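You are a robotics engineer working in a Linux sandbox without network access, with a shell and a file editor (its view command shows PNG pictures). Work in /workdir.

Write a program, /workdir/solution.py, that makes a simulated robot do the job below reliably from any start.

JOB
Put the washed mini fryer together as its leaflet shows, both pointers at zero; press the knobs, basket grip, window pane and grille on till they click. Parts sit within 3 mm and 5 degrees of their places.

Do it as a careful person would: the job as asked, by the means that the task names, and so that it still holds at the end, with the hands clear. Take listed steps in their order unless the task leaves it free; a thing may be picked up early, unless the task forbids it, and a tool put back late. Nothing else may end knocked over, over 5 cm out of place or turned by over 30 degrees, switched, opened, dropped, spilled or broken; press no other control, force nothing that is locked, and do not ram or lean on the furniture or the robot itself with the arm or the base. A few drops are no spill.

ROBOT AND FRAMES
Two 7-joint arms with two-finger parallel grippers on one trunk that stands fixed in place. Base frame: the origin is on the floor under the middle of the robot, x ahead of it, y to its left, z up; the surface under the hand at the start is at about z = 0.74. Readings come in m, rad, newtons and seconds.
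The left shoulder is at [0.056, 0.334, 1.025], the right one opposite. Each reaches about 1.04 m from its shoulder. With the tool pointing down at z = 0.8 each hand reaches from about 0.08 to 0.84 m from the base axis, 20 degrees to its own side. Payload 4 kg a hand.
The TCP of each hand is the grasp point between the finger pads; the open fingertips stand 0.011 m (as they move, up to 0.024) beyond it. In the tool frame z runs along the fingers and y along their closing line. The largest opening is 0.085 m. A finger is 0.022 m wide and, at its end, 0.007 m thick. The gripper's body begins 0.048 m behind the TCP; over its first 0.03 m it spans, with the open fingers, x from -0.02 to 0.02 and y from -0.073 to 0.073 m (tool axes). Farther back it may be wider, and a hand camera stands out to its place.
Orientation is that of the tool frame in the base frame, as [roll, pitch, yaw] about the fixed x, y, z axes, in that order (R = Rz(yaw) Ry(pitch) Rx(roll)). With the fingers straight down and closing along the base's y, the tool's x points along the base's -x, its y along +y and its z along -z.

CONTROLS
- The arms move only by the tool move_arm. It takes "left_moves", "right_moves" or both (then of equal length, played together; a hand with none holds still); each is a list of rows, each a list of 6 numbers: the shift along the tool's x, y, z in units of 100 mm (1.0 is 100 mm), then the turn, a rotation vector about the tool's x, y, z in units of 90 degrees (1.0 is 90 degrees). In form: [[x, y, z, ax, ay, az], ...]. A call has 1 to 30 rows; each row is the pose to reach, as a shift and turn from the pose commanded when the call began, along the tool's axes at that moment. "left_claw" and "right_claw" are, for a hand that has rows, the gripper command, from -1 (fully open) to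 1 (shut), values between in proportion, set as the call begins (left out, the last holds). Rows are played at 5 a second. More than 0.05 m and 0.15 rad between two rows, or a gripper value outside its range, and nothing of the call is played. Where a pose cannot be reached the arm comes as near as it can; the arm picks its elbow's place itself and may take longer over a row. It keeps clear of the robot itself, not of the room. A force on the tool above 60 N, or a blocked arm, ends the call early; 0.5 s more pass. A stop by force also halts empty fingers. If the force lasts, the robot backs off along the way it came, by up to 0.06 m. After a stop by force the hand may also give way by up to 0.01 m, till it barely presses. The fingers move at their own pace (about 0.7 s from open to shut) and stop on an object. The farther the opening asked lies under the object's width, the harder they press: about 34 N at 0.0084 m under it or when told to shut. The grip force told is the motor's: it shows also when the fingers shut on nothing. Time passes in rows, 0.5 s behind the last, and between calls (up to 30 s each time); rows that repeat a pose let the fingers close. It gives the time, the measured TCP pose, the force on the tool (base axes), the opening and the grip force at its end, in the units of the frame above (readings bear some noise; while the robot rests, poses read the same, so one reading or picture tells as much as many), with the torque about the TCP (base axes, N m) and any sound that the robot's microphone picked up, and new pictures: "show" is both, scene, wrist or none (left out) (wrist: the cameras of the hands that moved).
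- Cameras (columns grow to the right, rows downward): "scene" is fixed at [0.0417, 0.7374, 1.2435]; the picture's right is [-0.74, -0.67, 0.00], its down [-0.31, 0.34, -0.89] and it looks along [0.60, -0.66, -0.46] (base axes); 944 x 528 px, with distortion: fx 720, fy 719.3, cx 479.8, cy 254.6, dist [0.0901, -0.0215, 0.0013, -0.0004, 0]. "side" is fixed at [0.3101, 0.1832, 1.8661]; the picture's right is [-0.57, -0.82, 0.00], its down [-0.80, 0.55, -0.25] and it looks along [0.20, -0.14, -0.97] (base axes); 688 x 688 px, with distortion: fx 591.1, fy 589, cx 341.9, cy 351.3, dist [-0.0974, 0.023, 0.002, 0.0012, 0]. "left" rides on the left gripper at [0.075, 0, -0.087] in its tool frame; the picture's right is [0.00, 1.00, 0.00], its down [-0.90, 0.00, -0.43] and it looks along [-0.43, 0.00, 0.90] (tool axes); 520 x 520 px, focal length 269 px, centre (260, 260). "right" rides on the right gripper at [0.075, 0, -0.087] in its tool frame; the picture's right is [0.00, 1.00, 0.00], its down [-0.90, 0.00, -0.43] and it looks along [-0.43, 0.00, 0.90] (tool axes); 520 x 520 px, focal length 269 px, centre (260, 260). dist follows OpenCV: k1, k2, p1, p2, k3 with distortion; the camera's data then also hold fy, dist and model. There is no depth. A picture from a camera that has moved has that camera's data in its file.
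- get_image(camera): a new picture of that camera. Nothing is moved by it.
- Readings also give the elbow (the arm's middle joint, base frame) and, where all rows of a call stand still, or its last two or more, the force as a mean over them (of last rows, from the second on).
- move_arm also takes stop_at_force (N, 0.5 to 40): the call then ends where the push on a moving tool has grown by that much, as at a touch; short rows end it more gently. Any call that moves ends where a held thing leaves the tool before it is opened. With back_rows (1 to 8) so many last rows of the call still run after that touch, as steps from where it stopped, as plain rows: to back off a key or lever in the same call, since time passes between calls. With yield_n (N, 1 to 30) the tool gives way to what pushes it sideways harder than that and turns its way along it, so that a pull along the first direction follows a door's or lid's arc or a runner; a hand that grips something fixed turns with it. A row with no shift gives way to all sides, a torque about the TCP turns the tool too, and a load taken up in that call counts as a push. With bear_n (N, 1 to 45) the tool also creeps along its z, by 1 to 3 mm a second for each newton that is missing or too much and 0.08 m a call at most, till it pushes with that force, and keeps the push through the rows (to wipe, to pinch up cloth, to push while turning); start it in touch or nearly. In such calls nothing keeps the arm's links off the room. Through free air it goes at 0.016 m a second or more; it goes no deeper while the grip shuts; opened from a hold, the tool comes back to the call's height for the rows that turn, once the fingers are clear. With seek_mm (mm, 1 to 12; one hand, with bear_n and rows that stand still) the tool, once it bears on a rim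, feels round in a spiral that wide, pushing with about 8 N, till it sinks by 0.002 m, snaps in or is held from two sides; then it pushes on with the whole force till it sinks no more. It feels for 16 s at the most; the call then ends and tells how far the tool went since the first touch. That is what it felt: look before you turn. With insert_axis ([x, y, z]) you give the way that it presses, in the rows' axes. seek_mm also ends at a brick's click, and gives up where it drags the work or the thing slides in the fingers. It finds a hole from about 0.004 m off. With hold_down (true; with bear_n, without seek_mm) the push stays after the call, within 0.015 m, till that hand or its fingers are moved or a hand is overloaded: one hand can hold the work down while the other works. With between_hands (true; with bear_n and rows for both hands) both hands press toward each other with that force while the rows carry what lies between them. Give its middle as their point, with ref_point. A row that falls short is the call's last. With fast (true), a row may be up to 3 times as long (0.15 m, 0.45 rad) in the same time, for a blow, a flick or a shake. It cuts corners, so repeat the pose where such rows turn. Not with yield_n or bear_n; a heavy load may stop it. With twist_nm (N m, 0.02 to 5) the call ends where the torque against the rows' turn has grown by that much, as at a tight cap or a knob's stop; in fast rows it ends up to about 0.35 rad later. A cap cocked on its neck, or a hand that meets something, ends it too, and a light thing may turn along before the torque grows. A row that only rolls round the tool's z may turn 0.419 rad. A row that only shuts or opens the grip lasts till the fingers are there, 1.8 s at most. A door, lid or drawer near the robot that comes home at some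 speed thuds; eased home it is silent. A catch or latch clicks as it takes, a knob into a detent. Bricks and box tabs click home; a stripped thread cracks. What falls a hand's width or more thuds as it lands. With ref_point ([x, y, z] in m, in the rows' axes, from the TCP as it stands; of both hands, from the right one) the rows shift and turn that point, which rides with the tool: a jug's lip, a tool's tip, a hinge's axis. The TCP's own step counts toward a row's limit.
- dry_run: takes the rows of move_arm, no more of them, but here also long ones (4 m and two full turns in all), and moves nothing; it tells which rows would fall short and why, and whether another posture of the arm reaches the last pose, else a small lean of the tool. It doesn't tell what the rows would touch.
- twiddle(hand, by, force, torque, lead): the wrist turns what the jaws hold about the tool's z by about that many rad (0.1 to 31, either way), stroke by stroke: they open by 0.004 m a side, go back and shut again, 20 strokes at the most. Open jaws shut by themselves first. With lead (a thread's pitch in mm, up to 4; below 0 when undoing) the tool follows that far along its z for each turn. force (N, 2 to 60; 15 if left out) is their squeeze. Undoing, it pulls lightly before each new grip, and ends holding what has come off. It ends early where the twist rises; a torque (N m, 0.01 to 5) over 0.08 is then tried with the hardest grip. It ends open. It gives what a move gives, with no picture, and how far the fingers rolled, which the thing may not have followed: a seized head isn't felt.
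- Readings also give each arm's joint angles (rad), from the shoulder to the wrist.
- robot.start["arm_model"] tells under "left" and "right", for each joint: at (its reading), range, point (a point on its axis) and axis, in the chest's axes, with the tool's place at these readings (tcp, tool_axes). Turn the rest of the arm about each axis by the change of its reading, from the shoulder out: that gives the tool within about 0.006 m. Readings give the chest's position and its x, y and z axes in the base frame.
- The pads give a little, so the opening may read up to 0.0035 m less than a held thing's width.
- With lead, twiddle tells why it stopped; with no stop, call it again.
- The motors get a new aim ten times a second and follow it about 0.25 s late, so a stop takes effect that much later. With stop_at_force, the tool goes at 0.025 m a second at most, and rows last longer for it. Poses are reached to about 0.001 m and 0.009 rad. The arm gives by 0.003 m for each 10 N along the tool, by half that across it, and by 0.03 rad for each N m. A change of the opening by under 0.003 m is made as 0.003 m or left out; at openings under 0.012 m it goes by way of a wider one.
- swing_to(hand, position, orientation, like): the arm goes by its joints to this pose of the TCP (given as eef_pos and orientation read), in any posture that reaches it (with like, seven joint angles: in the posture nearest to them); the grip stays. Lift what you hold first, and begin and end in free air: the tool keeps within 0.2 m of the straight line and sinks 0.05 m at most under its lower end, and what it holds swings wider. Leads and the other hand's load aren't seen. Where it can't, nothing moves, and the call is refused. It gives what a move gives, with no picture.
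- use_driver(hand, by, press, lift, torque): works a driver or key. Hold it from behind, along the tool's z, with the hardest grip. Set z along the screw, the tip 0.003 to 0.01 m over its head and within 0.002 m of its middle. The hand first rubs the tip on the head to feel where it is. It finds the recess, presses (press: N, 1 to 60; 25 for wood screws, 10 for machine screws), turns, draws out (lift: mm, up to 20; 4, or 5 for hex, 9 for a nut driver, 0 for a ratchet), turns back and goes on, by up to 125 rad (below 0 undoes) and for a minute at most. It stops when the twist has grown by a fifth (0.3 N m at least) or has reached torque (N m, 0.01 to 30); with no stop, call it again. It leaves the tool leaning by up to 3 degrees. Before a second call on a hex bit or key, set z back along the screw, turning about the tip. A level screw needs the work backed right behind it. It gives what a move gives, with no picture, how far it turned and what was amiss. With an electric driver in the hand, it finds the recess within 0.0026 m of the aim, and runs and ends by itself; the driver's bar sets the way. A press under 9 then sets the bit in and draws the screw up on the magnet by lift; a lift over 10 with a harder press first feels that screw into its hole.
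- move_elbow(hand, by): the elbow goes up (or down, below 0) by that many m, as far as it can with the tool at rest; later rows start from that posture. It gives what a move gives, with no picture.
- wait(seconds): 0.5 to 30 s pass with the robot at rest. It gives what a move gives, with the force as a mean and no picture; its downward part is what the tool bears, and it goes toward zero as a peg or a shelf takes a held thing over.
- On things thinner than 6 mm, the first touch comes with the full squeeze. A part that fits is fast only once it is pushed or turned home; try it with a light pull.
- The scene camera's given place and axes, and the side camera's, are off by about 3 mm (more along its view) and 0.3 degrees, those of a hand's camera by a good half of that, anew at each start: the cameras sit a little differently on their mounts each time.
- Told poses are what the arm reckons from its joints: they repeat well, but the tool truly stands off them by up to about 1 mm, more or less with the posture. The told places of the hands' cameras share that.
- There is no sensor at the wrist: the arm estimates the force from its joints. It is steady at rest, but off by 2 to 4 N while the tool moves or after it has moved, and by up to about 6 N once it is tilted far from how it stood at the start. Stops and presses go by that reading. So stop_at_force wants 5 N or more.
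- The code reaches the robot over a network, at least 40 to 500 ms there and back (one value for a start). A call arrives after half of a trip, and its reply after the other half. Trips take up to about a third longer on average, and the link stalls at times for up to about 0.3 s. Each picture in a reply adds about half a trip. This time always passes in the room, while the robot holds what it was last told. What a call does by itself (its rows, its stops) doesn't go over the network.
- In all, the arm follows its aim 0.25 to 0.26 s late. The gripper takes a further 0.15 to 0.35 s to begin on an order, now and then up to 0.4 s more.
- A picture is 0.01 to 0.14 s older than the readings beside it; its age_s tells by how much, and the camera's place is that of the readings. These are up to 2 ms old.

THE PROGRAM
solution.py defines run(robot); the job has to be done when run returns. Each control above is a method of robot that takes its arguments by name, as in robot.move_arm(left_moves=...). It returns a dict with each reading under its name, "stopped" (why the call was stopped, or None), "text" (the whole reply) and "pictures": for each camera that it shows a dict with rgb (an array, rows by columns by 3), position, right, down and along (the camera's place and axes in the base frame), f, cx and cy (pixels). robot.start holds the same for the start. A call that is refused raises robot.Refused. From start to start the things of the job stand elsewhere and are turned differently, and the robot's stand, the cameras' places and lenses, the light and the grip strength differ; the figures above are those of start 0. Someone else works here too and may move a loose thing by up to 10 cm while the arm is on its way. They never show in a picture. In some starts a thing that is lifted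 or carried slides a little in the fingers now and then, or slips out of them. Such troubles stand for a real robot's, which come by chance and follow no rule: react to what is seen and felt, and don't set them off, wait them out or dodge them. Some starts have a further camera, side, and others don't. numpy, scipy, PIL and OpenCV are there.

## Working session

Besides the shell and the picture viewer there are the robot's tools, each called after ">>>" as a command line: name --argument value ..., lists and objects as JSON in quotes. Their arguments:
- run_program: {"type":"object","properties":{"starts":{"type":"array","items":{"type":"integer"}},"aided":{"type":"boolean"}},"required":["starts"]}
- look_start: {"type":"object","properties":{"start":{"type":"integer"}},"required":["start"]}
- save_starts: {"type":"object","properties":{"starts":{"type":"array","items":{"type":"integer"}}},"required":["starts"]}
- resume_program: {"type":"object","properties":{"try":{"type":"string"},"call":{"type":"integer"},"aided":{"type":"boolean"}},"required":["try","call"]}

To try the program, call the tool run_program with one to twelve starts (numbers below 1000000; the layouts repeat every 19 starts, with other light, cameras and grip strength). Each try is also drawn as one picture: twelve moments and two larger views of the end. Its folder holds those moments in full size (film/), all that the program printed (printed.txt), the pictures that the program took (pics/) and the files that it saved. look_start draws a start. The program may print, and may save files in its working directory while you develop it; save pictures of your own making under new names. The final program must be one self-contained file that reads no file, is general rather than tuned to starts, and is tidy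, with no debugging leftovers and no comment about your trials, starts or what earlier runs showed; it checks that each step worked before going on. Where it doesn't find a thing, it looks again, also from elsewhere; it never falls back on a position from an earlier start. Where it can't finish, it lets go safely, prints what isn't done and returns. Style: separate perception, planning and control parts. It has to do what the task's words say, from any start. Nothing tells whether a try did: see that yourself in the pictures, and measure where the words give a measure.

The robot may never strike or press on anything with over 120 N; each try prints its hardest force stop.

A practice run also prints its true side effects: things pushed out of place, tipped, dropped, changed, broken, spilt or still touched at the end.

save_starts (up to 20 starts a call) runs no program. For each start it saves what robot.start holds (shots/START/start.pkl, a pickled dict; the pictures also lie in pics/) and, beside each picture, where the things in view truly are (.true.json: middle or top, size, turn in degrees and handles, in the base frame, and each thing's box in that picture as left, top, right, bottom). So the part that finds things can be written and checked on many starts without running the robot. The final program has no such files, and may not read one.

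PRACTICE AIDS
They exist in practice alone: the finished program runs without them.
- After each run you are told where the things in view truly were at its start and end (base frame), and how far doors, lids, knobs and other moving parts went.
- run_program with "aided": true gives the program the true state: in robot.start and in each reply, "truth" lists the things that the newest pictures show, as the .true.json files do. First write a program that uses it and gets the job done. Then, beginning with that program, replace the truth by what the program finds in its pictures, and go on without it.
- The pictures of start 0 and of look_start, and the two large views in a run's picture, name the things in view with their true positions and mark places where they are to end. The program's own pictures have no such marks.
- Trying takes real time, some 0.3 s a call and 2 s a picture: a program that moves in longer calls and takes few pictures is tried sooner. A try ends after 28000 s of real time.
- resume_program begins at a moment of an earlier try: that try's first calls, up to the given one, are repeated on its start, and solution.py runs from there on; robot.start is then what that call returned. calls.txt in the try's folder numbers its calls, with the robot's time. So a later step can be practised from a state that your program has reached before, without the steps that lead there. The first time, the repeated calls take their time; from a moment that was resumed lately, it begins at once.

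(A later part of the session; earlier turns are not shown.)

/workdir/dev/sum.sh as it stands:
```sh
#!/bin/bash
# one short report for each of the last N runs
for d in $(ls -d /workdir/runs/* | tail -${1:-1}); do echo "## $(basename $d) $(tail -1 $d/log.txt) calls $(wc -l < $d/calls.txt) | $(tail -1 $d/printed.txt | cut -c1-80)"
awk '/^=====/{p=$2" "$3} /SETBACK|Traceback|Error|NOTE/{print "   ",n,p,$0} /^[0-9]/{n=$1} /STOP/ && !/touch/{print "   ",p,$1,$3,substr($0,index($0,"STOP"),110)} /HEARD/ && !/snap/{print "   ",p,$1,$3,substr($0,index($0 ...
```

>>> run_program --starts '[20,21,22,24,25,26,28,29,31,32,33,34]' --aided true

```text
start 20: the program ran to its end; ended at 415 s after 234 calls; force stops 0; side effects: none; picture: runs/014_start20/film.png
truly, at the start (base frame, m): enamel oil pan middle [0.599, 0.148, 0.786], turned -91.0 degrees; heating unit middle [0.586, -0.236, 0.809], turned -93.0 degrees; small mesh basket middle [0.555, 0.343, 0.786], turned -114.0 degrees; mini fryer cover middle [0.528, -0.415, 0.767], turned -100.0 degrees; grease filter pad middle [0.778, 0.241, 0.756], turned -88.0 degrees; charcoal filter pad middle [0.773, 0.356, 0.756], turned -88.0 degrees; pointer knob middle [0.728, 0.146, 0.748], turned -96.0 degrees; pointer knob middle [0.748, 0.088, 0.748], turned -91.0 degrees; basket grip middle [0.695, 0.325, 0.749], turned 178.0 degrees; window pane middle [0.691, -0.419, 0.746], turned -86.0 degrees; vent grille middle [0.799, -0.377, 0.746], turned -78.0 degrees; golden spring roll middle [0.546, 0.495, 0.755], turned -3.0 degrees; golden spring roll middle [0.543, 0.543, 0.755], turned 2.0 degrees; small nugget middle [0.641, 0.503, 0.754], turned 4.0 degrees; golden spring roll middle [0.546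, 0.591, 0.755], turned -2.0 degrees; draining tray middle [0.61, 0.567, 0.746], turned -90.0 degrees
truly, at the end (base frame, m): enamel oil pan middle [0.594, -0.05, 0.817], turned -90.0 degrees; heating unit middle [0.634, -0.049, 0.847], turned -90.0 degrees; small mesh basket middle [0.557, -0.051, 0.835], turned -90.0 degrees; mini fryer cover middle [0.595, -0.049, 0.883], turned -90.0 degrees; grease filter pad middle [0.647, -0.05, 0.881], turned -90.0 degrees; charcoal filter pad middle [0.647, -0.049, 0.888], turned -90.0 degrees; pointer knob middle [0.715, -0.077, 0.917], turned -90.0 degrees; pointer knob middle [0.715, -0.021, 0.917], turned -90.0 degrees; basket grip middle [0.44, -0.051, 0.881], turned -90.0 degrees; window pane middle [0.547, -0.049, 0.881], turned -90.0 degrees; vent grille middle [0.647, -0.049, 0.89], turned -90.0 degrees; golden spring roll middle [0.546, 0.495, 0.755], turned -3.0 degrees; golden spring roll middle [0.543, 0.543, 0.755], turned 2.0 degrees; small nugget middle [0.641, 0.503, 0.754], turned 4.0 degrees; golden spring roll middle [0.546, 0.591, 0.755], turned -2.0 degrees; draining tray middle [0.61, 0.567, 0.746], turned -90.0 degrees
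slid basket [-2. -0. -6.] 0
slid cover [ 1.  0. -7.] 0
The fryer is put together.

start 21: the program ran to its end; ended at 353 s after 189 calls; force stops 0; side effects: mini fleece is still touched; picture: runs/014_start21/film.png
truly, at the start (base frame, m): enamel oil pan middle [0.564, 0.153, 0.786], turned -87.0 degrees; heating unit middle [0.602, -0.217, 0.809], turned -86.0 degrees; small mesh basket middle [0.541, 0.336, 0.786], turned -87.0 degrees; mini fryer cover middle [0.449, -0.41, 0.767], turned -103.0 degrees; grease filter pad middle [0.84, 0.25, 0.756], turned -86.0 degrees; charcoal filter pad middle [0.833, 0.365, 0.756], turned -86.0 degrees; pointer knob middle [0.749, 0.169, 0.748], turned -120.0 degrees; pointer knob middle [0.743, 0.091, 0.748], turned -109.0 degrees; basket grip middle [0.698, 0.324, 0.749], turned 157.0 degrees; window pane middle [0.63, -0.427, 0.746], turned -106.0 degrees; vent grille middle [0.774, -0.41, 0.746], turned -117.0 degrees; mini fryer housing middle [0.603, -0.05, 0.803], turned -90.0 degrees; golden spring roll middle [0.546, 0.495, 0.755], turned -3.0 degrees; golden spring roll middle [0.543, 0.543, 0.755], turned 2.0 degrees; small nugget middle [0.641, 0.503, 0.754], turned 4.0 degrees; golden spring roll middle [0.546, 0.591, 0.755], turned -2.0 degrees
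truly, at the end (base frame, m): enamel oil pan middle [0.594, -0.049, 0.817], turned -90.0 degrees; heating unit middle [0.634, -0.049, 0.847], turned -90.0 degrees; small mesh basket middle [0.556, -0.051, 0.835], turned -90.0 degrees; mini fryer cover middle [0.594, -0.049, 0.883], turned -90.0 degrees; grease filter pad middle [0.844, 0.25, 0.787], turned 87.0 degrees; charcoal filter pad middle [0.839, 0.359, 0.756], turned -88.0 degrees; pointer knob middle [0.714, -0.077, 0.917], turned -90.0 degrees; pointer knob middle [0.715, -0.021, 0.917], turned -91.0 degrees; basket grip middle [0.439, -0.05, 0.881], turned -91.0 degrees; window pane middle [0.546, -0.049, 0.881], turned -90.0 degrees; vent grille middle [0.774, -0.41, 0.746], turned -117.0 degrees; drying board middle [0.841, 0.303, 0.746], turned -88.0 degrees; dip cup cap middle [0.816, 0.517, 0.745], turned -90.0 degrees; small nugget middle [0.709, 0.503, 0.754], turned -3.0 degrees; small nugget middle [0.641, 0.503, 0.754], turned 4.0 degrees; small nugget middle [0.709, 0.567, 0.754], turned 12.0 degrees
the timer knob has moved; trying again
slid basket grip [-2. -0.  1.] 0
the grease filter pad is not in the fingers; trying again
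e 776, in check_grip
    raise Setback(f'the {hold.part.name} is not in the fingers')
<run_path>.Setback: the grease filter pad is not in the fingers

start 22: the program ran to its end; ended at 429 s after 241 calls; force stops 0; side effects: none; picture: runs/014_start22/film.png
truly, at the start (base frame, m): enamel oil pan middle [0.596, 0.147, 0.786], turned -99.0 degrees; heating unit middle [0.618, -0.236, 0.809], turned -90.0 degrees; small mesh basket middle [0.513, 0.353, 0.786], turned -78.0 degrees; mini fryer cover middle [0.556, -0.414, 0.767], turned -84.0 degrees; grease filter pad middle [0.78, 0.258, 0.756], turned -87.0 degrees; charcoal filter pad middle [0.774, 0.373, 0.756], turned -87.0 degrees; pointer knob middle [0.74, 0.154, 0.748], turned -99.0 degrees; pointer knob middle [0.742, 0.074, 0.748], turned -103.0 degrees; basket grip middle [0.666, 0.316, 0.749], turned -161.0 degrees; window pane middle [0.709, -0.432, 0.746], turned -94.0 degrees; vent grille middle [0.805, -0.372, 0.746], turned -87.0 degrees; mini fryer housing middle [0.603, -0.05, 0.803], turned -90.0 degrees; golden spring roll middle [0.546, 0.495, 0.755], turned -3.0 degrees; golden spring roll middle [0.543, 0.543, 0.755], turned 2.0 degrees; small nugget middle [0.641, 0.503, 0.754], turned 4.0 degrees; golden spring roll middle [0.546, 0.591, 0.755], turned -2.0 degrees
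truly, at the end (base frame, m): enamel oil pan middle [0.594, -0.049, 0.817], turned -90.0 degrees; heating unit middle [0.634, -0.049, 0.847], turned -90.0 degrees; small mesh basket middle [0.558, -0.049, 0.835], turned -90.0 degrees; mini fryer cover middle [0.594, -0.049, 0.883], turned -90.0 degrees; grease filter pad middle [0.645, -0.049, 0.881], turned -90.0 degrees; charcoal filter pad middle [0.646, -0.049, 0.888], turned -90.0 degrees; pointer knob middle [0.714, -0.077, 0.917], turned -90.0 degrees; pointer knob middle [0.714, -0.021, 0.917], turned -90.0 degrees; basket grip middle [0.441, -0.05, 0.881], turned -90.0 degrees; window pane middle [0.546, -0.049, 0.881], turned -90.0 degrees; vent grille middle [0.646, -0.049, 0.89], turned -90.0 degrees; golden spring roll middle [0.546, 0.495, 0.755], turned -3.0 degrees; golden spring roll middle [0.543, 0.543, 0.755], turned 2.0 degrees; small nugget middle [0.641, 0.503, 0.754], turned 4.0 degrees; draining tray middle [0.61, 0.567, 0.746], turned -90.0 degrees; small nugget middle [0.641, 0.567, 0.754], turned -10.0 degrees
slid timer knob [ 2. -1. -1.] 0
The fryer is put together.

start 24: the program ran to its end; ended at 495 s after 242 calls; force stops 0; side effects: none; picture: runs/014_start24/film.png
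truly, at the start (base frame, m): enamel oil pan middle [0.547, 0.152, 0.786], turned -92.0 degrees; heating unit middle [0.584, -0.218, 0.809], turned -87.0 degrees; small mesh basket middle [0.488, 0.344, 0.786], turned -96.0 degrees; mini fryer cover middle [0.56, -0.392, 0.767], turned -86.0 degrees; grease filter pad middle [0.785, 0.277, 0.756], turned -93.0 degrees; charcoal filter pad middle [0.791, 0.392, 0.756], turned -93.0 degrees; pointer knob middle [0.685, 0.147, 0.748], turned -117.0 degrees; pointer knob middle [0.726, 0.092, 0.748], turned -69.0 degrees; basket grip middle [0.689, 0.242, 0.749], turned 172.0 degrees; window pane middle [0.709, -0.425, 0.746], turned -97.0 degrees; vent grille middle [0.803, -0.395, 0.746], turned -117.0 degrees; mini fryer housing middle [0.603, -0.05, 0.803], turned -90.0 degrees; golden spring roll middle [0.546, 0.495, 0.755], turned -3.0 degrees; golden spring roll middle [0.543, 0.543, 0.755], turned 2.0 degrees; small nugget middle [0.641, 0.503, 0.754], turned 4.0 degrees; golden spring roll middle [0.546, 0.591, 0.755], turned -2.0 degrees
truly, at the end (base frame, m): enamel oil pan middle [0.592, -0.051, 0.817], turned -90.0 degrees; heating unit middle [0.634, -0.05, 0.847], turned -90.0 degrees; small mesh basket middle [0.552, -0.051, 0.836], turned -90.0 degrees; mini fryer cover middle [0.593, -0.051, 0.883], turned -90.0 degrees; grease filter pad middle [0.645, -0.051, 0.881], turned -90.0 degrees; charcoal filter pad middle [0.644, -0.051, 0.888], turned -90.0 degrees; pointer knob middle [0.715, -0.078, 0.917], turned -89.0 degrees; pointer knob middle [0.715, -0.022, 0.917], turned -90.0 degrees; basket grip middle [0.435, -0.051, 0.881], turned -90.0 degrees; window pane middle [0.545, -0.051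, 0.881], turned -90.0 degrees; vent grille middle [0.645, -0.051, 0.89], turned -90.0 degrees; golden spring roll middle [0.546, 0.495, 0.755], turned -3.0 degrees; golden spring roll middle [0.543, 0.543, 0.755], turned 2.0 degrees; small nugget middle [0.641, 0.503, 0.754], turned 4.0 degrees; golden spring roll middle [0.546, 0.591, 0.755], turned -2.0 degrees; draining tray middle [0.61, 0.567, 0.746], turned -90.0 degrees
The fryer is put together.

start 25: the program ran to its end; ended at 505 s after 278 calls; force stops 0; side effects: none; picture: runs/014_start25/film.png
truly, at the start (base frame, m): enamel oil pan middle [0.564, 0.15, 0.786], turned -92.0 degrees; heating unit middle [0.529, -0.224, 0.809], turned -91.0 degrees; small mesh basket middle [0.557, 0.338, 0.786], turned -72.0 degrees; mini fryer cover middle [0.527, -0.404, 0.767], turned -90.0 degrees; grease filter pad middle [0.802, 0.245, 0.756], turned -119.0 degrees; charcoal filter pad middle [0.858, 0.346, 0.756], turned -119.0 degrees; pointer knob middle [0.712, 0.072, 0.748], turned -112.0 degrees; pointer knob middle [0.69, 0.176, 0.748], turned -93.0 degrees; basket grip middle [0.714, 0.355, 0.749], turned -169.0 degrees; window pane middle [0.706, -0.42, 0.746], turned -92.0 degrees; vent grille middle [0.72, -0.268, 0.746], turned -87.0 degrees; mini fryer housing middle [0.603, -0.05, 0.803], turned -90.0 degrees; golden spring roll middle [0.546, 0.495, 0.755], turned -3.0 degrees; golden spring roll middle [0.543, 0.543, 0.755], turned 2.0 degrees; small nugget middle [0.641, 0.503, 0.754], turned 4.0 degrees; small nugget middle [0.709, 0.503, 0.754], turned -3.0 degrees
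truly, at the end (base frame, m): enamel oil pan middle [0.594, -0.049, 0.817], turned -90.0 degrees; heating unit middle [0.634, -0.049, 0.847], turned -90.0 degrees; small mesh basket middle [0.555, -0.049, 0.835], turned -90.0 degrees; mini fryer cover middle [0.593, -0.048, 0.883], turned -90.0 degrees; grease filter pad middle [0.645, -0.048, 0.881], turned -90.0 degrees; charcoal filter pad middle [0.645, -0.047, 0.888], turned -90.0 degrees; pointer knob middle [0.714, -0.077, 0.917], turned -90.0 degrees; pointer knob middle [0.714, -0.021, 0.917], turned -90.0 degrees; basket grip middle [0.438, -0.049, 0.881], turned -90.0 degrees; window pane middle [0.545, -0.048, 0.881], turned -89.0 degrees; vent grille middle [0.645, -0.048, 0.89], turned -90.0 degrees; golden spring roll middle [0.546, 0.495, 0.755], turned -3.0 degrees; golden spring roll middle [0.543, 0.543, 0.755], turned 2.0 degrees; small nugget middle [0.641, 0.503, 0.754], turned 4.0 degrees; golden spring roll middle [0.546, 0.591, 0.755], turned -2.0 degrees; draining tray middle [0.61, 0.567, 0.746], turned -90.0 degrees
the oil pan has moved; trying again
The fryer is put together.

start 26: the program ran to its end; ended at 430 s after 239 calls; force stops 0; side effects: none; picture: runs/014_start26/film.png
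truly, at the start (base frame, m): enamel oil pan middle [0.504, 0.152, 0.786], turned -90.0 degrees; heating unit middle [0.536, -0.231, 0.809], turned -95.0 degrees; small mesh basket middle [0.558, 0.355, 0.786], turned -77.0 degrees; mini fryer cover middle [0.495, -0.41, 0.767], turned -95.0 degrees; grease filter pad middle [0.777, 0.266, 0.756], turned -99.0 degrees; charcoal filter pad middle [0.796, 0.379, 0.756], turned -99.0 degrees; pointer knob middle [0.697, 0.195, 0.748], turned -67.0 degrees; pointer knob middle [0.646, 0.184, 0.748], turned -106.0 degrees; basket grip middle [0.707, 0.304, 0.749], turned 173.0 degrees; window pane middle [0.667, -0.37, 0.746], turned -61.0 degrees; vent grille middle [0.835, -0.403, 0.746], turned -96.0 degrees; mini fryer housing middle [0.603, -0.05, 0.803], turned -90.0 degrees; golden spring roll middle [0.546, 0.495, 0.755], turned -3.0 degrees; mini fryer leaflet middle [0.892, -0.043, 0.873], turned -90.0 degrees; golden spring roll middle [0.543, 0.543, 0.755], turned 2.0 degrees; small nugget middle [0.641, 0.503, 0.754], turned 4.0 degrees
truly, at the end (base frame, m): enamel oil pan middle [0.593, -0.049, 0.817], turned -90.0 degrees; heating unit middle [0.634, -0.049, 0.847], turned -90.0 degrees; small mesh basket middle [0.556, -0.05, 0.835], turned -90.0 degrees; mini fryer cover middle [0.593, -0.05, 0.883], turned -90.0 degrees; grease filter pad middle [0.645, -0.051, 0.881], turned -90.0 degrees; charcoal filter pad middle [0.646, -0.05, 0.888], turned -90.0 degrees; pointer knob middle [0.714, -0.077, 0.917], turned -90.0 degrees; pointer knob middle [0.715, -0.021, 0.917], turned -90.0 degrees; basket grip middle [0.44, -0.05, 0.881], turned -90.0 degrees; window pane middle [0.545, -0.05, 0.881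], turned -90.0 degrees; vent grille middle [0.645, -0.05, 0.89], turned -90.0 degrees; golden spring roll middle [0.546, 0.495, 0.755], turned -3.0 degrees; golden spring roll middle [0.543, 0.543, 0.755], turned 2.0 degrees; small nugget middle [0.641, 0.503, 0.754], turned 4.0 degrees; golden spring roll middle [0.546, 0.591, 0.755], turned -2.0 degrees; draining tray middle [0.61, 0.567, 0.746], turned -90.0 degrees
The fryer is put together.

start 28: the program ran to its end; ended at 457 s after 252 calls; force stops 0; side effects: none; picture: runs/014_start28/film.png
truly, at the start (base frame, m): enamel oil pan middle [0.499, 0.156, 0.786], turned -97.0 degrees; heating unit middle [0.545, -0.226, 0.809], turned -90.0 degrees; small mesh basket middle [0.563, 0.341, 0.786], turned -84.0 degrees; mini fryer cover middle [0.523, -0.418, 0.767], turned -81.0 degrees; grease filter pad middle [0.813, 0.26, 0.756], turned -79.0 degrees; charcoal filter pad middle [0.791, 0.373, 0.756], turned -79.0 degrees; pointer knob middle [0.723, 0.168, 0.748], turned -98.0 degrees; pointer knob middle [0.682, 0.093, 0.748], turned -59.0 degrees; basket grip middle [0.66, 0.186, 0.749], turned -158.0 degrees; window pane middle [0.694, -0.45, 0.746], turned -119.0 degrees; vent grille middle [0.708, -0.307, 0.746], turned -96.0 degrees; mini fryer housing middle [0.603, -0.05, 0.803], turned -90.0 degrees; golden spring roll middle [0.546, 0.495, 0.755], turned -3.0 degrees; golden spring roll middle [0.543, 0.543, 0.755], turned 2.0 degrees; small nugget middle [0.641, 0.503, 0.754], turned 4.0 degrees
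truly, at the end (base frame, m): enamel oil pan middle [0.594, -0.049, 0.817], turned -90.0 degrees; heating unit middle [0.634, -0.051, 0.847], turned -90.0 degrees; small mesh basket middle [0.555, -0.05, 0.835], turned -90.0 degrees; mini fryer cover middle [0.594, -0.048, 0.883], turned -90.0 degrees; grease filter pad middle [0.646, -0.048, 0.881], turned -90.0 degrees; charcoal filter pad middle [0.646, -0.047, 0.888], turned -89.0 degrees; pointer knob middle [0.714, -0.079, 0.917], turned -91.0 degrees; pointer knob middle [0.714, -0.023, 0.917], turned -90.0 degrees; basket grip middle [0.439, -0.05, 0.881], turned -90.0 degrees; window pane middle [0.546, -0.049, 0.881], turned -90.0 degrees; vent grille middle [0.646, -0.048, 0.89], turned -90.0 degrees; golden spring roll middle [0.546, 0.495, 0.755], turned -3.0 degrees; golden spring roll middle [0.543, 0.543, 0.755], turned 2.0 degrees; small nugget middle [0.641, 0.503, 0.754], turned 4.0 degrees; golden spring roll middle [0.546, 0.591, 0.755], turned -2.0 degrees; draining tray middle [0.61, 0.567, 0.746], turned -90.0 degrees
slid charcoal filter pad [-1.  2.  1.] -1
The fryer is put together.

start 29: the program ran to its end; ended at 487 s after 248 calls; force stops 0; side effects: none; picture: runs/014_start29/film.png
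truly, at the start (base frame, m): enamel oil pan middle [0.552, 0.149, 0.786], turned -97.0 degrees; heating unit middle [0.607, -0.223, 0.809], turned -89.0 degrees; small mesh basket middle [0.503, 0.35, 0.786], turned -79.0 degrees; mini fryer cover middle [0.465, -0.403, 0.767], turned -89.0 degrees; grease filter pad middle [0.779, 0.232, 0.756], turned -87.0 degrees; charcoal filter pad middle [0.773, 0.347, 0.756], turned -87.0 degrees; pointer knob middle [0.696, 0.097, 0.748], turned -116.0 degrees; pointer knob middle [0.768, 0.075, 0.748], turned -93.0 degrees; basket grip middle [0.662, 0.34, 0.749], turned -174.0 degrees; window pane middle [0.692, -0.388, 0.746], turned -106.0 degrees; vent grille middle [0.839, -0.367, 0.746], turned -119.0 degrees; golden spring roll middle [0.546, 0.495, 0.755], turned -3.0 degrees; mini fryer housing middle [0.603, -0.05, 0.803], turned -90.0 degrees; golden spring roll middle [0.543, 0.543, 0.755], turned 2.0 degrees; small nugget middle [0.641, 0.503, 0.754], turned 4.0 degrees; drying board middle [0.776, 0.289, 0.746], turned -87.0 degrees
truly, at the end (base frame, m): enamel oil pan middle [0.595, -0.05, 0.817], turned -90.0 degrees; heating unit middle [0.635, -0.05, 0.847], turned -90.0 degrees; small mesh basket middle [0.555, -0.051, 0.836], turned -90.0 degrees; mini fryer cover middle [0.596, -0.049, 0.883], turned -90.0 degrees; grease filter pad middle [0.648, -0.05, 0.881], turned -90.0 degrees; charcoal filter pad middle [0.648, -0.05, 0.888], turned -90.0 degrees; pointer knob middle [0.716, -0.078, 0.917], turned -90.0 degrees; pointer knob middle [0.716, -0.022, 0.917], turned -90.0 degrees; basket grip middle [0.438, -0.05, 0.881], turned -90.0 degrees; window pane middle [0.548, -0.049, 0.881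], turned -90.0 degrees; vent grille middle [0.648, -0.049, 0.89], turned -90.0 degrees; golden spring roll middle [0.546, 0.495, 0.755], turned -3.0 degrees; golden spring roll middle [0.543, 0.543, 0.755], turned 2.0 degrees; small nugget middle [0.641, 0.503, 0.754], turned 4.0 degrees; golden spring roll middle [0.546, 0.591, 0.755], turned -2.0 degrees; draining tray middle [0.61, 0.567, 0.746], turned -90.0 degrees
The fryer is put together.

start 31: the program ran to its end; ended at 399 s after 221 calls; force stops 0; side effects: none; picture: runs/014_start31/film.png
truly, at the start (base frame, m): enamel oil pan middle [0.452, 0.145, 0.786], turned -85.0 degrees; heating unit middle [0.546, -0.225, 0.809], turned -97.0 degrees; small mesh basket middle [0.531, 0.352, 0.786], turned -70.0 degrees; mini fryer cover middle [0.519, -0.42, 0.767], turned -97.0 degrees; grease filter pad middle [0.778, 0.254, 0.756], turned -108.0 degrees; charcoal filter pad middle [0.814, 0.363, 0.756], turned -108.0 degrees; pointer knob middle [0.704, 0.164, 0.748], turned -67.0 degrees; pointer knob middle [0.712, 0.087, 0.748], turned -79.0 degrees; basket grip middle [0.647, 0.192, 0.749], turned -168.0 degrees; window pane middle [0.703, -0.298, 0.746], turned -94.0 degrees; vent grille middle [0.698, -0.449, 0.746], turned -92.0 degrees; mini fryer housing middle [0.603, -0.05, 0.803], turned -90.0 degrees
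truly, at the end (base frame, m): enamel oil pan middle [0.594, -0.05, 0.817], turned -90.0 degrees; heating unit middle [0.634, -0.05, 0.847], turned -90.0 degrees; small mesh basket middle [0.554, -0.051, 0.835], turned -90.0 degrees; mini fryer cover middle [0.595, -0.05, 0.883], turned -90.0 degrees; grease filter pad middle [0.646, -0.05, 0.881], turned -90.0 degrees; charcoal filter pad middle [0.814, 0.363, 0.756], turned -108.0 degrees; pointer knob middle [0.715, -0.078, 0.917], turned -90.0 degrees; pointer knob middle [0.715, -0.022, 0.917], turned -90.0 degrees; basket grip middle [0.437, -0.051, 0.881], turned -90.0 degrees; window pane middle [0.547, -0.05, 0.881], turned -90.0 degrees; vent grille middle [0.698, -0.449, 0.746], turned -92.0 degrees; mini fryer housing middle [0.603, -0.05, 0.803], turned -90.0 degrees; mini fryer leaflet middle [0.902, -0.05, 0.873], turned -90.0 degrees; drying board middle [0.796, 0.308, 0.746], turned -108.0 degrees
slid heating unit [  1.  -2. -11.] 0
slid basket [-3. -1. -8.] 0
the basket is not in the fingers; trying again
the grease filter pad is not in the fingers; trying again
e 776, in check_grip
    raise Setback(f'the {hold.part.name} is not in the fingers')
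<run_path>.Setback: the grease filter pad is not in the fingers

start 32: the program ran to its end; ended at 518 s after 250 calls; force stops 0; side effects: none; picture: runs/014_start32/film.png
truly, at the start (base frame, m): enamel oil pan middle [0.6, 0.154, 0.786], turned -96.0 degrees; heating unit middle [0.556, -0.231, 0.809], turned -96.0 degrees; small mesh basket middle [0.55, 0.337, 0.786], turned -93.0 degrees; mini fryer cover middle [0.499, -0.395, 0.767], turned -89.0 degrees; grease filter pad middle [0.784, 0.267, 0.756], turned -94.0 degrees; charcoal filter pad middle [0.793, 0.382, 0.756], turned -94.0 degrees; pointer knob middle [0.755, 0.164, 0.748], turned -83.0 degrees; pointer knob middle [0.738, 0.097, 0.748], turned -85.0 degrees; basket grip middle [0.697, 0.311, 0.749], turned 178.0 degrees; window pane middle [0.721, -0.336, 0.746], turned -89.0 degrees; vent grille middle [0.821, -0.369, 0.746], turned -104.0 degrees; golden spring roll middle [0.546, 0.495, 0.755], turned -3.0 degrees; mini fryer housing middle [0.603, -0.05, 0.803], turned -90.0 degrees; golden spring roll middle [0.543, 0.543, 0.755], turned 2.0 degrees; small nugget middle [0.641, 0.503, 0.754], turned 4.0 degrees; golden spring roll middle [0.546, 0.591, 0.755], turned -2.0 degrees
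truly, at the end (base frame, m): enamel oil pan middle [0.595, -0.05, 0.817], turned -90.0 degrees; heating unit middle [0.634, -0.05, 0.847], turned -90.0 degrees; small mesh basket middle [0.555, -0.051, 0.835], turned -90.0 degrees; mini fryer cover middle [0.595, -0.05, 0.883], turned -90.0 degrees; grease filter pad middle [0.647, -0.05, 0.881], turned -90.0 degrees; charcoal filter pad middle [0.647, -0.05, 0.888], turned -90.0 degrees; pointer knob middle [0.715, -0.078, 0.917], turned -90.0 degrees; pointer knob middle [0.715, -0.022, 0.917], turned -89.0 degrees; basket grip middle [0.438, -0.05, 0.881], turned -90.0 degrees; window pane middle [0.547, -0.05, 0.881], turned -90.0 degrees; vent grille middle [0.647, -0.05, 0.89], turned -90.0 degrees; golden spring roll middle [0.546, 0.495, 0.755], turned -3.0 degrees; golden spring roll middle [0.543, 0.543, 0.755], turned 2.0 degrees; small nugget middle [0.641, 0.503, 0.754], turned 4.0 degrees; golden spring roll middle [0.546, 0.591, 0.755], turned -2.0 degrees; draining tray middle [0.61, 0.567, 0.746], turned -90.0 degrees
the basket grip has moved; trying again
The fryer is put together.

start 33: the program ran to its end; ended at 492 s after 252 calls; force stops 0; side effects: none; picture: runs/014_start33/film.png
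truly, at the start (base frame, m): enamel oil pan middle [0.51, 0.162, 0.786], turned -90.0 degrees; heating unit middle [0.663, -0.234, 0.809], turned -96.0 degrees; small mesh basket middle [0.479, 0.338, 0.786], turned -89.0 degrees; mini fryer cover middle [0.542, -0.426, 0.767], turned -84.0 degrees; grease filter pad middle [0.774, 0.253, 0.756], turned -97.0 degrees; charcoal filter pad middle [0.788, 0.368, 0.756], turned -97.0 degrees; pointer knob middle [0.7, 0.2, 0.748], turned -78.0 degrees; pointer knob middle [0.691, 0.097, 0.748], turned -95.0 degrees; basket grip middle [0.66, 0.338, 0.749], turned 166.0 degrees; window pane middle [0.706, -0.417, 0.746], turned -94.0 degrees; vent grille middle [0.805, -0.386, 0.746], turned -101.0 degrees; mini fryer housing middle [0.603, -0.05, 0.803], turned -90.0 degrees; golden spring roll middle [0.546, 0.495, 0.755], turned -3.0 degrees; golden spring roll middle [0.543, 0.543, 0.755], turned 2.0 degrees; small nugget middle [0.641, 0.503, 0.754], turned 4.0 degrees; golden spring roll middle [0.546, 0.591, 0.755], turned -2.0 degrees
truly, at the end (base frame, m): enamel oil pan middle [0.594, -0.049, 0.817], turned -90.0 degrees; heating unit middle [0.634, -0.05, 0.847], turned -90.0 degrees; small mesh basket middle [0.555, -0.05, 0.835], turned -90.0 degrees; mini fryer cover middle [0.595, -0.048, 0.883], turned -90.0 degrees; grease filter pad middle [0.646, -0.048, 0.881], turned -90.0 degrees; charcoal filter pad middle [0.646, -0.048, 0.888], turned -90.0 degrees; pointer knob middle [0.715, -0.078, 0.917], turned -90.0 degrees; pointer knob middle [0.715, -0.022, 0.917], turned -90.0 degrees; basket grip middle [0.439, -0.051, 0.881], turned -90.0 degrees; window pane middle [0.547, -0.048, 0.881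], turned -90.0 degrees; vent grille middle [0.647, -0.048, 0.89], turned -90.0 degrees; golden spring roll middle [0.546, 0.495, 0.755], turned -3.0 degrees; golden spring roll middle [0.543, 0.543, 0.755], turned 2.0 degrees; small nugget middle [0.641, 0.503, 0.754], turned 4.0 degrees; golden spring roll middle [0.546, 0.591, 0.755], turned -2.0 degrees; draining tray middle [0.61, 0.567, 0.746], turned -90.0 degrees
the heating unit has moved; trying again
slid grille [ 0.  0. -3.] 0
The fryer is put together.

start 34: the program ran to its end; ended at 500 s after 293 calls; force stops 0; side effects: none; picture: runs/014_start34/film.png
truly, at the start (base frame, m): enamel oil pan middle [0.522, 0.15, 0.786], turned -94.0 degrees; heating unit middle [0.568, -0.234, 0.809], turned -91.0 degrees; small mesh basket middle [0.535, 0.356, 0.786], turned -84.0 degrees; mini fryer cover middle [0.493, -0.401, 0.767], turned -89.0 degrees; grease filter pad middle [0.809, 0.251, 0.756], turned -92.0 degrees; charcoal filter pad middle [0.813, 0.366, 0.756], turned -92.0 degrees; pointer knob middle [0.693, 0.208, 0.748], turned -65.0 degrees; pointer knob middle [0.719, 0.126, 0.748], turned -88.0 degrees; basket grip middle [0.721, 0.3, 0.749], turned -162.0 degrees; window pane middle [0.674, -0.368, 0.746], turned -100.0 degrees; vent grille middle [0.789, -0.367, 0.746], turned -104.0 degrees; mini fryer housing middle [0.603, -0.05, 0.803], turned -90.0 degrees; golden spring roll middle [0.546, 0.495, 0.755], turned -3.0 degrees; small nugget middle [0.641, 0.503, 0.754], turned 4.0 degrees; golden spring roll middle [0.543, 0.543, 0.755], turned 2.0 degrees; small nugget middle [0.709, 0.503, 0.754], turned -3.0 degrees
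truly, at the end (base frame, m): enamel oil pan middle [0.594, -0.049, 0.817], turned -90.0 degrees; heating unit middle [0.634, -0.05, 0.847], turned -90.0 degrees; small mesh basket middle [0.556, -0.05, 0.836], turned -90.0 degrees; mini fryer cover middle [0.595, -0.049, 0.883], turned -90.0 degrees; grease filter pad middle [0.647, -0.049, 0.881], turned -89.0 degrees; charcoal filter pad middle [0.647, -0.048, 0.888], turned -90.0 degrees; pointer knob middle [0.716, -0.078, 0.917], turned -90.0 degrees; pointer knob middle [0.716, -0.022, 0.917], turned -90.0 degrees; basket grip middle [0.439, -0.05, 0.881], turned -90.0 degrees; window pane middle [0.547, -0.049, 0.881], turned -90.0 degrees; vent grille middle [0.647, -0.049, 0.89], turned -90.0 degrees; golden spring roll middle [0.546, 0.495, 0.755], turned -3.0 degrees; golden spring roll middle [0.543, 0.543, 0.755], turned 2.0 degrees; small nugget middle [0.641, 0.503, 0.754], turned 4.0 degrees; golden spring roll middle [0.546, 0.591, 0.755], turned -2.0 degrees; draining tray middle [0.61, 0.567, 0.746], turned -90.0 degrees
the basket is not in the fingers; trying again
the basket grip has moved; trying again
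The fryer is put together.
```

```bash
cd /workdir; dev/sum.sh 12 8; echo; grep -n -B4 -A3 "not in the fingers" runs/014_start21/log.txt | cut -c1-270 | tail -14; echo; grep -B5 -A6 "not in the fingers" runs/014_start31/log.txt | cut -c1-270 | tail -34;  echo; grep -B4 -A6 "not in the fingers" runs/014_start34/log.txt | cut -c1-270
```

```text
## 014_start20 END cpu 6 wall 685 calls 234 | The fryer is put together.
## 014_start21 END cpu 5 wall 563 calls 189 | 
    83 timer knob   SETBACK the timer knob has moved
    188 grease filter   SETBACK the grease filter pad is not in the fingers
    189 grease filter   SETBACK the grease filter pad is not in the fingers
    189 grease filter Traceback (most recent call last):
    189 grease filter Traceback (most recent call last):
## 014_start22 END cpu 7 wall 669 calls 241 | The fryer is put together.
## 014_start24 END cpu 6 wall 736 calls 242 | The fryer is put together.
    cover cpu 157 seek
## 014_start25 END cpu 7 wall 808 calls 278 | The fryer is put together.
    24 oil pan   SETBACK the oil pan has moved
    timer knob 104 bear<insert<bring STOP  5 (left hand): it sank and bears again, or is held from two sides; the commanded pose is now the measure
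    timer knob 104 seek
    grille cpu 270 bear<insert<bring STOP  5 (right hand): it sank and bears again, or is held from two sides; the commanded pose is now the measur
    grille cpu 270 seek
## 014_start26 END cpu 7 wall 689 calls 239 | The fryer is put together.
## 014_start28 END cpu 6 wall 794 calls 252 | The fryer is put together.
    charcoal filter 226 bear<insert<bring STOP  5 (left hand): it sank and bears again, or is held from two sides; the commanded pose is now the measure
    charcoal filter 226 seek
## 014_start29 END cpu 7 wall 834 calls 248 | The fryer is put together.
    temperature knob 74 bear<insert<bring STOP  5 (left hand): it sank and bears again, or is held from two sides; the commanded pose is now the measure
    temperature knob 74 seek
## 014_start31 END cpu 6 wall 657 calls 221 | 
    heating unit 48 lower<take<take STOP  5 (right hand): the arm was blocked (upper arm on something outside); the commanded pose is now the meas
    temperature knob 77 bear<insert<bring STOP  5 (left hand): it sank and bears again, or is held from two sides; the commanded pose is now the measure
    temperature knob 77 seek
    basket cpu 117 lower<insert<bring STOP  21 (left hand): the held thing left the tool; the commanded pose is now the measured one 
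    118 basket cpu   SETBACK the basket is not in the fingers
    grease filter 220 convey<insert<bring STOP  16 (left hand): the held thing left the tool; the commanded pose is now the measured one 
    220 grease filter   SETBACK the grease filter pad is not in the fingers
    221 grease filter   SETBACK the grease filter pad is not in the fingers
## 014_start32 END cpu 7 wall 837 calls 250 | The fryer is put together.
    timer knob 95 bear<insert<bring STOP  5 (left hand): it sank and bears again, or is held from two sides; the commanded pose is now the measure
    timer knob 95 seek
    124 basket grip   SETBACK the basket grip has moved
## 014_start33 END cpu 8 wall 729 calls 252 | The fryer is put together.
    44 heating unit   SETBACK the heating unit has moved
## 014_start34 END cpu 8 wall 834 calls 293 | The fryer is put together.
    basket cpu 110 convey<insert<bring STOP  10 (left hand): the held thing left the tool; the commanded pose is now the measured one 
    110 basket cpu   SETBACK the basket is not in the fingers
    150 basket grip   SETBACK the basket grip has moved

226:    raise Setback(f'the {hold.part.name} is not in the fingers')
227:<run_path>.Setback: the grease filter pad is not in the fingers
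228-
229-During handling of the above exception, another exception occurred:
230-
--
253-  File "solution.py", line 791, in convey
254-    self.check_grip()
255-    ~~~~~~~~~~~~~~~^^
256-  File "solution.py", line 776, in check_grip
257:    raise Setback(f'the {hold.part.name} is not in the fingers')
258:<run_path>.Setback: the grease filter pad is not in the fingers
259-
260-END cpu 5 wall 563

220 398 convey<insert<bring  l [0.6443, -0.0489, 0.9312] n16 F[0.5, -0.2, -0.6] g26.8/0 STOP  16 (left hand): the held thing left the tool; the commanded pose is now the measured one 
  SETBACK the grease filter pad is not in the fingers
221 399 rise<convey<set_down  l [0.644, -0.0487, 0.9566] n3 F[-0.1, 0.1, 0.4] g0.0/26  
  SETBACK the grease filter pad is not in the fingers
Traceback (most recent call last):
  File "solution.py", line 928, in fit
    self.bring(part)
    ~~~~~~~~~~^^^^^^
  File "solution.py", line 889, in bring
    self.insert()
--
    ~~~~~~~~~~~^^^^^^^^^^^^^^^^^^^^^^^^^^^^^^^^^^
  File "solution.py", line 800, in convey
    self.check_grip()
    ~~~~~~~~~~~~~~~^^
  File "solution.py", line 776, in check_grip
    raise Setback(f'the {hold.part.name} is not in the fingers')
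<run_path>.Setback: the grease filter pad is not in the fingers

During handling of the above exception, another exception occurred:

Traceback (most recent call last):
  File "solution.py", line 996, in run
    try: A.run()
--
    ~~~~~~~~~~~^^^^^^^^^^^^^^^^^^^^^^^^^^^^^^^
  File "solution.py", line 791, in convey
    self.check_grip()
    ~~~~~~~~~~~~~~~^^
  File "solution.py", line 776, in check_grip
    raise Setback(f'the {hold.part.name} is not in the fingers')
<run_path>.Setback: the grease filter pad is not in the fingers

END cpu 6 wall 657

107 186 grip<take<take  l [0.4583, 0.3475, 0.847] n1 F[0.7, 1.5, 0.3] g13.9/31  
108 PIC l take<take<bring told-aim [ 0.  -0.3 -0.1] true ([0.535, 0.356, 0.786], 6.0, 0) held (0.5350 0.3563 0.7399 y6.3 t0.0)
109 187 rise<convey<insert  l [0.458, 0.3475, 0.8723] n3 F[-0.1, 1.3, -0.6] g13.9/31  
110 189 convey<insert<bring  l [0.468, 0.1735, 0.952] n21 F[-0.6, -0.6, -1.1] g0.0/25 STOP  10 (left hand): the held thing left the tool; the commanded pose is now the measured one 
  SETBACK the basket is not in the fingers
111 191 rise<recover<fit  l [0.4678, 0.1736, 0.9924] n4 F[-1.7, 0.8, 0.2] g0.0/24  
112 195 travel<look_at<locate  l [0.4395, 0.352, 0.9401] n16 F[-1.3, 0.6, 1.1] g85.3/0  
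113 PIC l look_at<locate<fit told-aim [-0.8  0.2  0.1] true ([0.544, 0.21, 0.786], 3.0, 0) 
114 197 travel<look_at<locate  l [0.462, 0.3164, 1.0035] n9 F[0.5, 0.0, 0.8] g85.3/0  
115 PIC l look_at<locate<fit told-aim [0.9 0.3 0.1] true ([0.544, 0.21, 0.786], 3.0, 0) 
116 200 travel<look_at<survey  l [0.4798, 0.2494, 1.0313] n9 F[-1.1, 0.9, 0.9] g85.3/0  
```

```bash
cd /workdir; grep -E "^(18[2-9]) |TAKE" runs/014_start21/log.txt | cut -c1-250 | tail -9; echo; grep -E "^(4[5-9]|5[0-6]|11[0-9]|12[0-2]|21[5-9]|22[01]) " runs/014_start31/log.txt | cut -c1-250; grep TAKE runs/014_start31/log.txt | head -2;  echo; grep -E "^(10[6-9]|11[0-9]|12[0-9]) " runs/014_start20/log.txt | grep -E "PIC|convey" | cut -c1-200 | head -5
```

```text
183 PIC l look_at<locate<fit told-aim [-0.9 -0.2 -2.5] true ([0.84, 0.25, 0.756], 4.0, 0) 
  TAKE ('left',) spin -176 lean [15.  1.] w 0.082 (0.8400 0.2500 0.7525 y4.0 t0.0) -> (0.7000 0.2600 0.7400 y0.0 t0.0)
184 342 travel<take<take  l [0.8366, 0.2495, 0.8032] n5 F[0.3, 1.5, 0.8] g84.7/0  
185 PIC l take<take<bring told-aim [-0.2 -0.   0.1] true ([0.84, 0.25, 0.756], 4.0, 0) 
186 343 take<take<bring  l [0.8362, 0.2499, 0.7823] n3 F[-1.3, 1.4, 0.2] g84.7/0  
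187 345 lower<take<take {'stop_at_force': 7} l [0.8363, 0.2505, 0.7645] n6 F[0.7, 0.9, 0.1] g84.7/0  
188 351 grip<take<take  l [0.8372, 0.2495, 0.7713] n1 F[-2.3, 1.2, 7.3] g67.6/37  
189 353 rise<convey<set_down  l [0.8372, 0.251, 0.7911] n3 F[0.2, 1.8, 2.8] g6.7/36  
    sp,le=spin_and_lean(hold.part.pose@hold.tools[0]); say('  TAKE',hold.hands,'spin %.0f'%sp,'lean',np.round(le),'w',hold.grasp.width,P3(hold.part.pose),'->',P3(hold.goal)); return _take(s,hold)

45 81 travel<take<take  r [0.5643, -0.2569, 0.926] n14 F[1.3, 0.6, 0.8] g74.9/0  
46 PIC r take<take<bring told-aim [0.9 1.8 0.5] true ([0.485, -0.235, 0.808], -10.0, 0) 
47 82 take<take<bring  r [0.5634, -0.2571, 0.9115] n3 F[1.5, 1.3, 2.5] g74.9/0  
48 85 lower<take<take {'stop_at_force': 7} r [0.5659, -0.257, 0.901] n14 F[0.6, 1.3, 2.3] g74.9/0 STOP  5 (right hand): the arm was blocked (upper arm on something outside); the commanded pose is now the measured one 
49 88 lower<take<take {'stop_at_force': 7} r [0.5643, -0.2566, 0.8665] n11 F[1.2, 0.0, 1.7] g74.9/0  
50 90 grip<take<take  r [0.5642, -0.2555, 0.8665] n1 F[-0.3, 0.7, 1.3] g52.0/32  
51 PIC r take<take<bring told-aim [0.6 3.5 3.9] true ([0.485, -0.234, 0.809], -9.0, 0) held (0.4867 -0.2328 0.7430 y-9.4 t0.7)
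52 91 rise<convey<insert  r [0.564, -0.2591, 0.8877] n3 F[0.6, -0.9, -4.3] g52.0/33  
53 95 convey<insert<bring  r [0.7175, -0.0596, 0.9999] n15 F[0.9, -0.4, -2.5] g52.0/33  
54 PIC r insert<bring<fit told-aim [ 1.5  0.2 -1. ] true ([0.636, -0.051, 0.935], 0.0, 0) held (0.6357 -0.0492 0.8774 y-0.2 t0.0)
55 96 insert<bring<fit  r [0.7167, -0.0587, 1.0034] n3 F[1.6, 0.1, -3.3] g52.0/33  
56 102 lower<insert<bring {'stop_at_force': 7} r [0.7168, -0.0591, 0.9134] n25 F[3.3, 2.3, 1.5] g52.0/32  
110 201 lower<take<take {'stop_at_force': 7} l [0.4575, 0.3261, 0.8471] n6 F[1.2, 1.0, 0.5] g32.0/0  
111 202 grip<take<take  l [0.4576, 0.326, 0.8473] n1 F[1.4, 1.1, 1.0] g14.0/33  
112 PIC l take<take<bring told-aim [-0.5  0.7  0.2] true ([0.531, 0.352, 0.786], 20.0, 0) held (0.5305 0.3526 0.7402 y19.9 t0.4)
113 204 rise<convey<insert  l [0.4575, 0.3258, 0.872] n3 F[-0.9, 1.2, -0.7] g14.0/33  
114 208 convey<insert<bring  l [0.4811, -0.0505, 0.9842] n20 F[0.4, -0.5, 0.1] g14.0/33  
115 PIC l insert<bring<fit told-aim [ 1.6 -0.7 -0.4] true ([0.555, -0.051, 0.915], 0.0, 4) held (0.5582 -0.0505 0.8764 y0.1 t0.3)
116 210 insert<bring<fit  l [0.4832, -0.05, 0.9842] n3 F[0.5, -0.2, -0.7] g14.0/32  
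117 215 lower<insert<bring {'stop_at_force': 7} l [0.4828, -0.0494, 0.9067] n22 F[-0.3, 0.5, 2.3] g0.0/25 STOP  21 (left hand): the held thing left the tool; the commanded pose is now the measured one 
118 216 lower<insert<bring {'stop_at_force': 7} l [0.4833, -0.0504, 0.9063] n3 F[-1.0, 0.7, 8.3] g0.0/23  
119 218 rise<recover<fit  l [0.4835, -0.0493, 0.9413] n4 F[1.2, 0.2, 0.3] g0.0/25  
120 222 travel<park<travel  l [0.4301, 0.3505, 1.0386] n16 F[0.7, 1.2, -0.1] g84.8/0  
121 225 travel<look_at<locate  r [0.4596, -0.0505, 0.9408] n12 F[1.7, 1.6, 0.6] g85.1/0  
122 PIC r look_at<locate<fit told-aim [-0.4  0.5  0.7] true ([0.563, -0.051, 0.835], 0.0, 1) 
215 389 take<take<bring  l [0.699, 0.2613, 0.7802] n3 F[0.4, 0.0, 0.1] g52.0/0  
216 391 lower<take<take {'stop_at_force': 7} l [0.6981, 0.2606, 0.766] n5 F[0.9, 0.1, -0.4] g52.0/0  
217 392 grip<take<take  l [0.6982, 0.2607, 0.7665] n1 F[0.8, 0.0, -0.4] g38.0/33  
218 PIC l take<take<bring told-aim [-0.1 -0.1 -0.1] true ([0.7, 0.259, 0.744], 0.0, 1) held (0.6998 0.2588 0.7399 y0.2 t0.0)
219 394 rise<convey<insert  l [0.6984, 0.2602, 0.791] n3 F[-0.2, -0.1, 1.4] g38.0/32  
220 398 convey<insert<bring  l [0.6443, -0.0489, 0.9312] n16 F[0.5, -0.2, -0.6] g26.8/0 STOP  16 (left hand): the held thing left the tool; the commanded pose is now the measured one 
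221 399 rise<convey<set_down  l [0.644, -0.0487, 0.9566] n3 F[-0.1, 0.1, 0.4] g0.0/26  
  TAKE ('left', 'right') spin -175 lean [10.  1.] w 0.011 (0.4520 0.1450 0.7400 y5.0 t0.0) -> (0.5935 -0.0500 0.7710 y0.0 t0.0)
  TAKE ('right',) spin -100 lean [ 5. 28.] w 0.052000000000000005 (0.4850 -0.2350 0.7400 y-10.0 t0.0) -> (0.6347 -0.0500 0.7800 y0.0 t0.0)

107 PIC l take<take<bring told-aim [ 0.1 -0.  -0. ] true ([0.555, 0.343, 0.786], -24.0, 0) held (0.5553 0.3439 0.7398 y-23.8 t0.6)
108 185 rise<convey<insert  l [0.484, 0.3741, 0.872] n3 F[-0.4, -1.2, -3.7] g14.1/37  
109 190 convey<insert<bring  l [0.4782, -0.0494, 0.9867] n20 F[-1.2, -0.6, -1.6] g14.1/37  
110 PIC l insert<bring<fit told-aim [-0.   1.   2.3] true ([0.554, -0.051, 0.92], 0.0, 3) held (0.5564 -0.0502 0.8796 y-0.2 t0.0)
117 PIC r look_at<locate<fit told-aim [ 0.2 -1.2  0.2] true ([0.557, -0.05, 0.835], 0.0, 1) 
```

```bash
cd /workdir; cat dev/mont.py; python - <<'EOF'
import cv2,numpy as np,glob
def g(r,n): return cv2.imread(glob.glob(f'runs/{r}/pics/{n:03d}_*.png')[0])
import pickle
out=[]
for r,names in (('014_start20',('basket','cover')),('014_start31',('heating unit','basket'))):
    S=pickle.load(open(f'runs/{r}/shots.pkl','rb'))
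    for nm in names:
        L=[s for s in S if s['part']==nm and s['hold']][:2]
        out+=[g(r,s['n']) for s in L]
cv2.imwrite('v/m.png',cv2.resize(np.vstack([np.hstack(out[:4]),np.hstack(out[4:8])]),None,fx=.8,fy=.8,interpolation=cv2.INTER_AREA))
EOF
```

```text
import sys,pickle,numpy as np,cv2
def mont(ims,out,cols=3,scale=1.0,labels=None):
    ims=[cv2.resize(i,None,fx=scale,fy=scale,interpolation=cv2.INTER_CUBIC if scale>1 else cv2.INTER_AREA) for i in ims]
    h=max(i.shape[0] for i in ims); w=max(i.shape[1] for i in ims)
    rows=(len(ims)+cols-1)//cols
    M=np.zeros((rows*h,cols*w,3),np.uint8)
    for k,i in enumerate(ims):
        i=np.ascontiguousarray(i)
        if labels: cv2.putText(i,str(labels[k]),(4,16),0,0.55,(0,255,0),2)
        M[(k//cols)*h:(k//cols)*h+i.shape[0],(k%cols)*w:(k%cols)*w+i.shape[1]]=i
    cv2.imwrite(out,M[:,:,::-1])
if __name__=='__main__':
    S=pickle.load(open(sys.argv[1],'rb'))
    idx=eval(sys.argv[2]); cols=int(sys.argv[3]); sc=float(sys.argv[4]); rows=int(sys.argv[5]) if len(sys.argv)>5 else 520
    g=float(sys.argv[6]) if len(sys.argv)>6 else 1.0
    mont([(255*(S[i]['rgb'][:rows]/255.)**g).astype(np.uint8) for i in idx],'/workdir/v/m.png',cols,sc,[f"{i} {S[i]['tag']}" for i in idx])Traceback (most recent call last):
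  File "<stdin>", line 9, in <module>
  File "<stdin>", line 2, in g
IndexError: list index out of range
```

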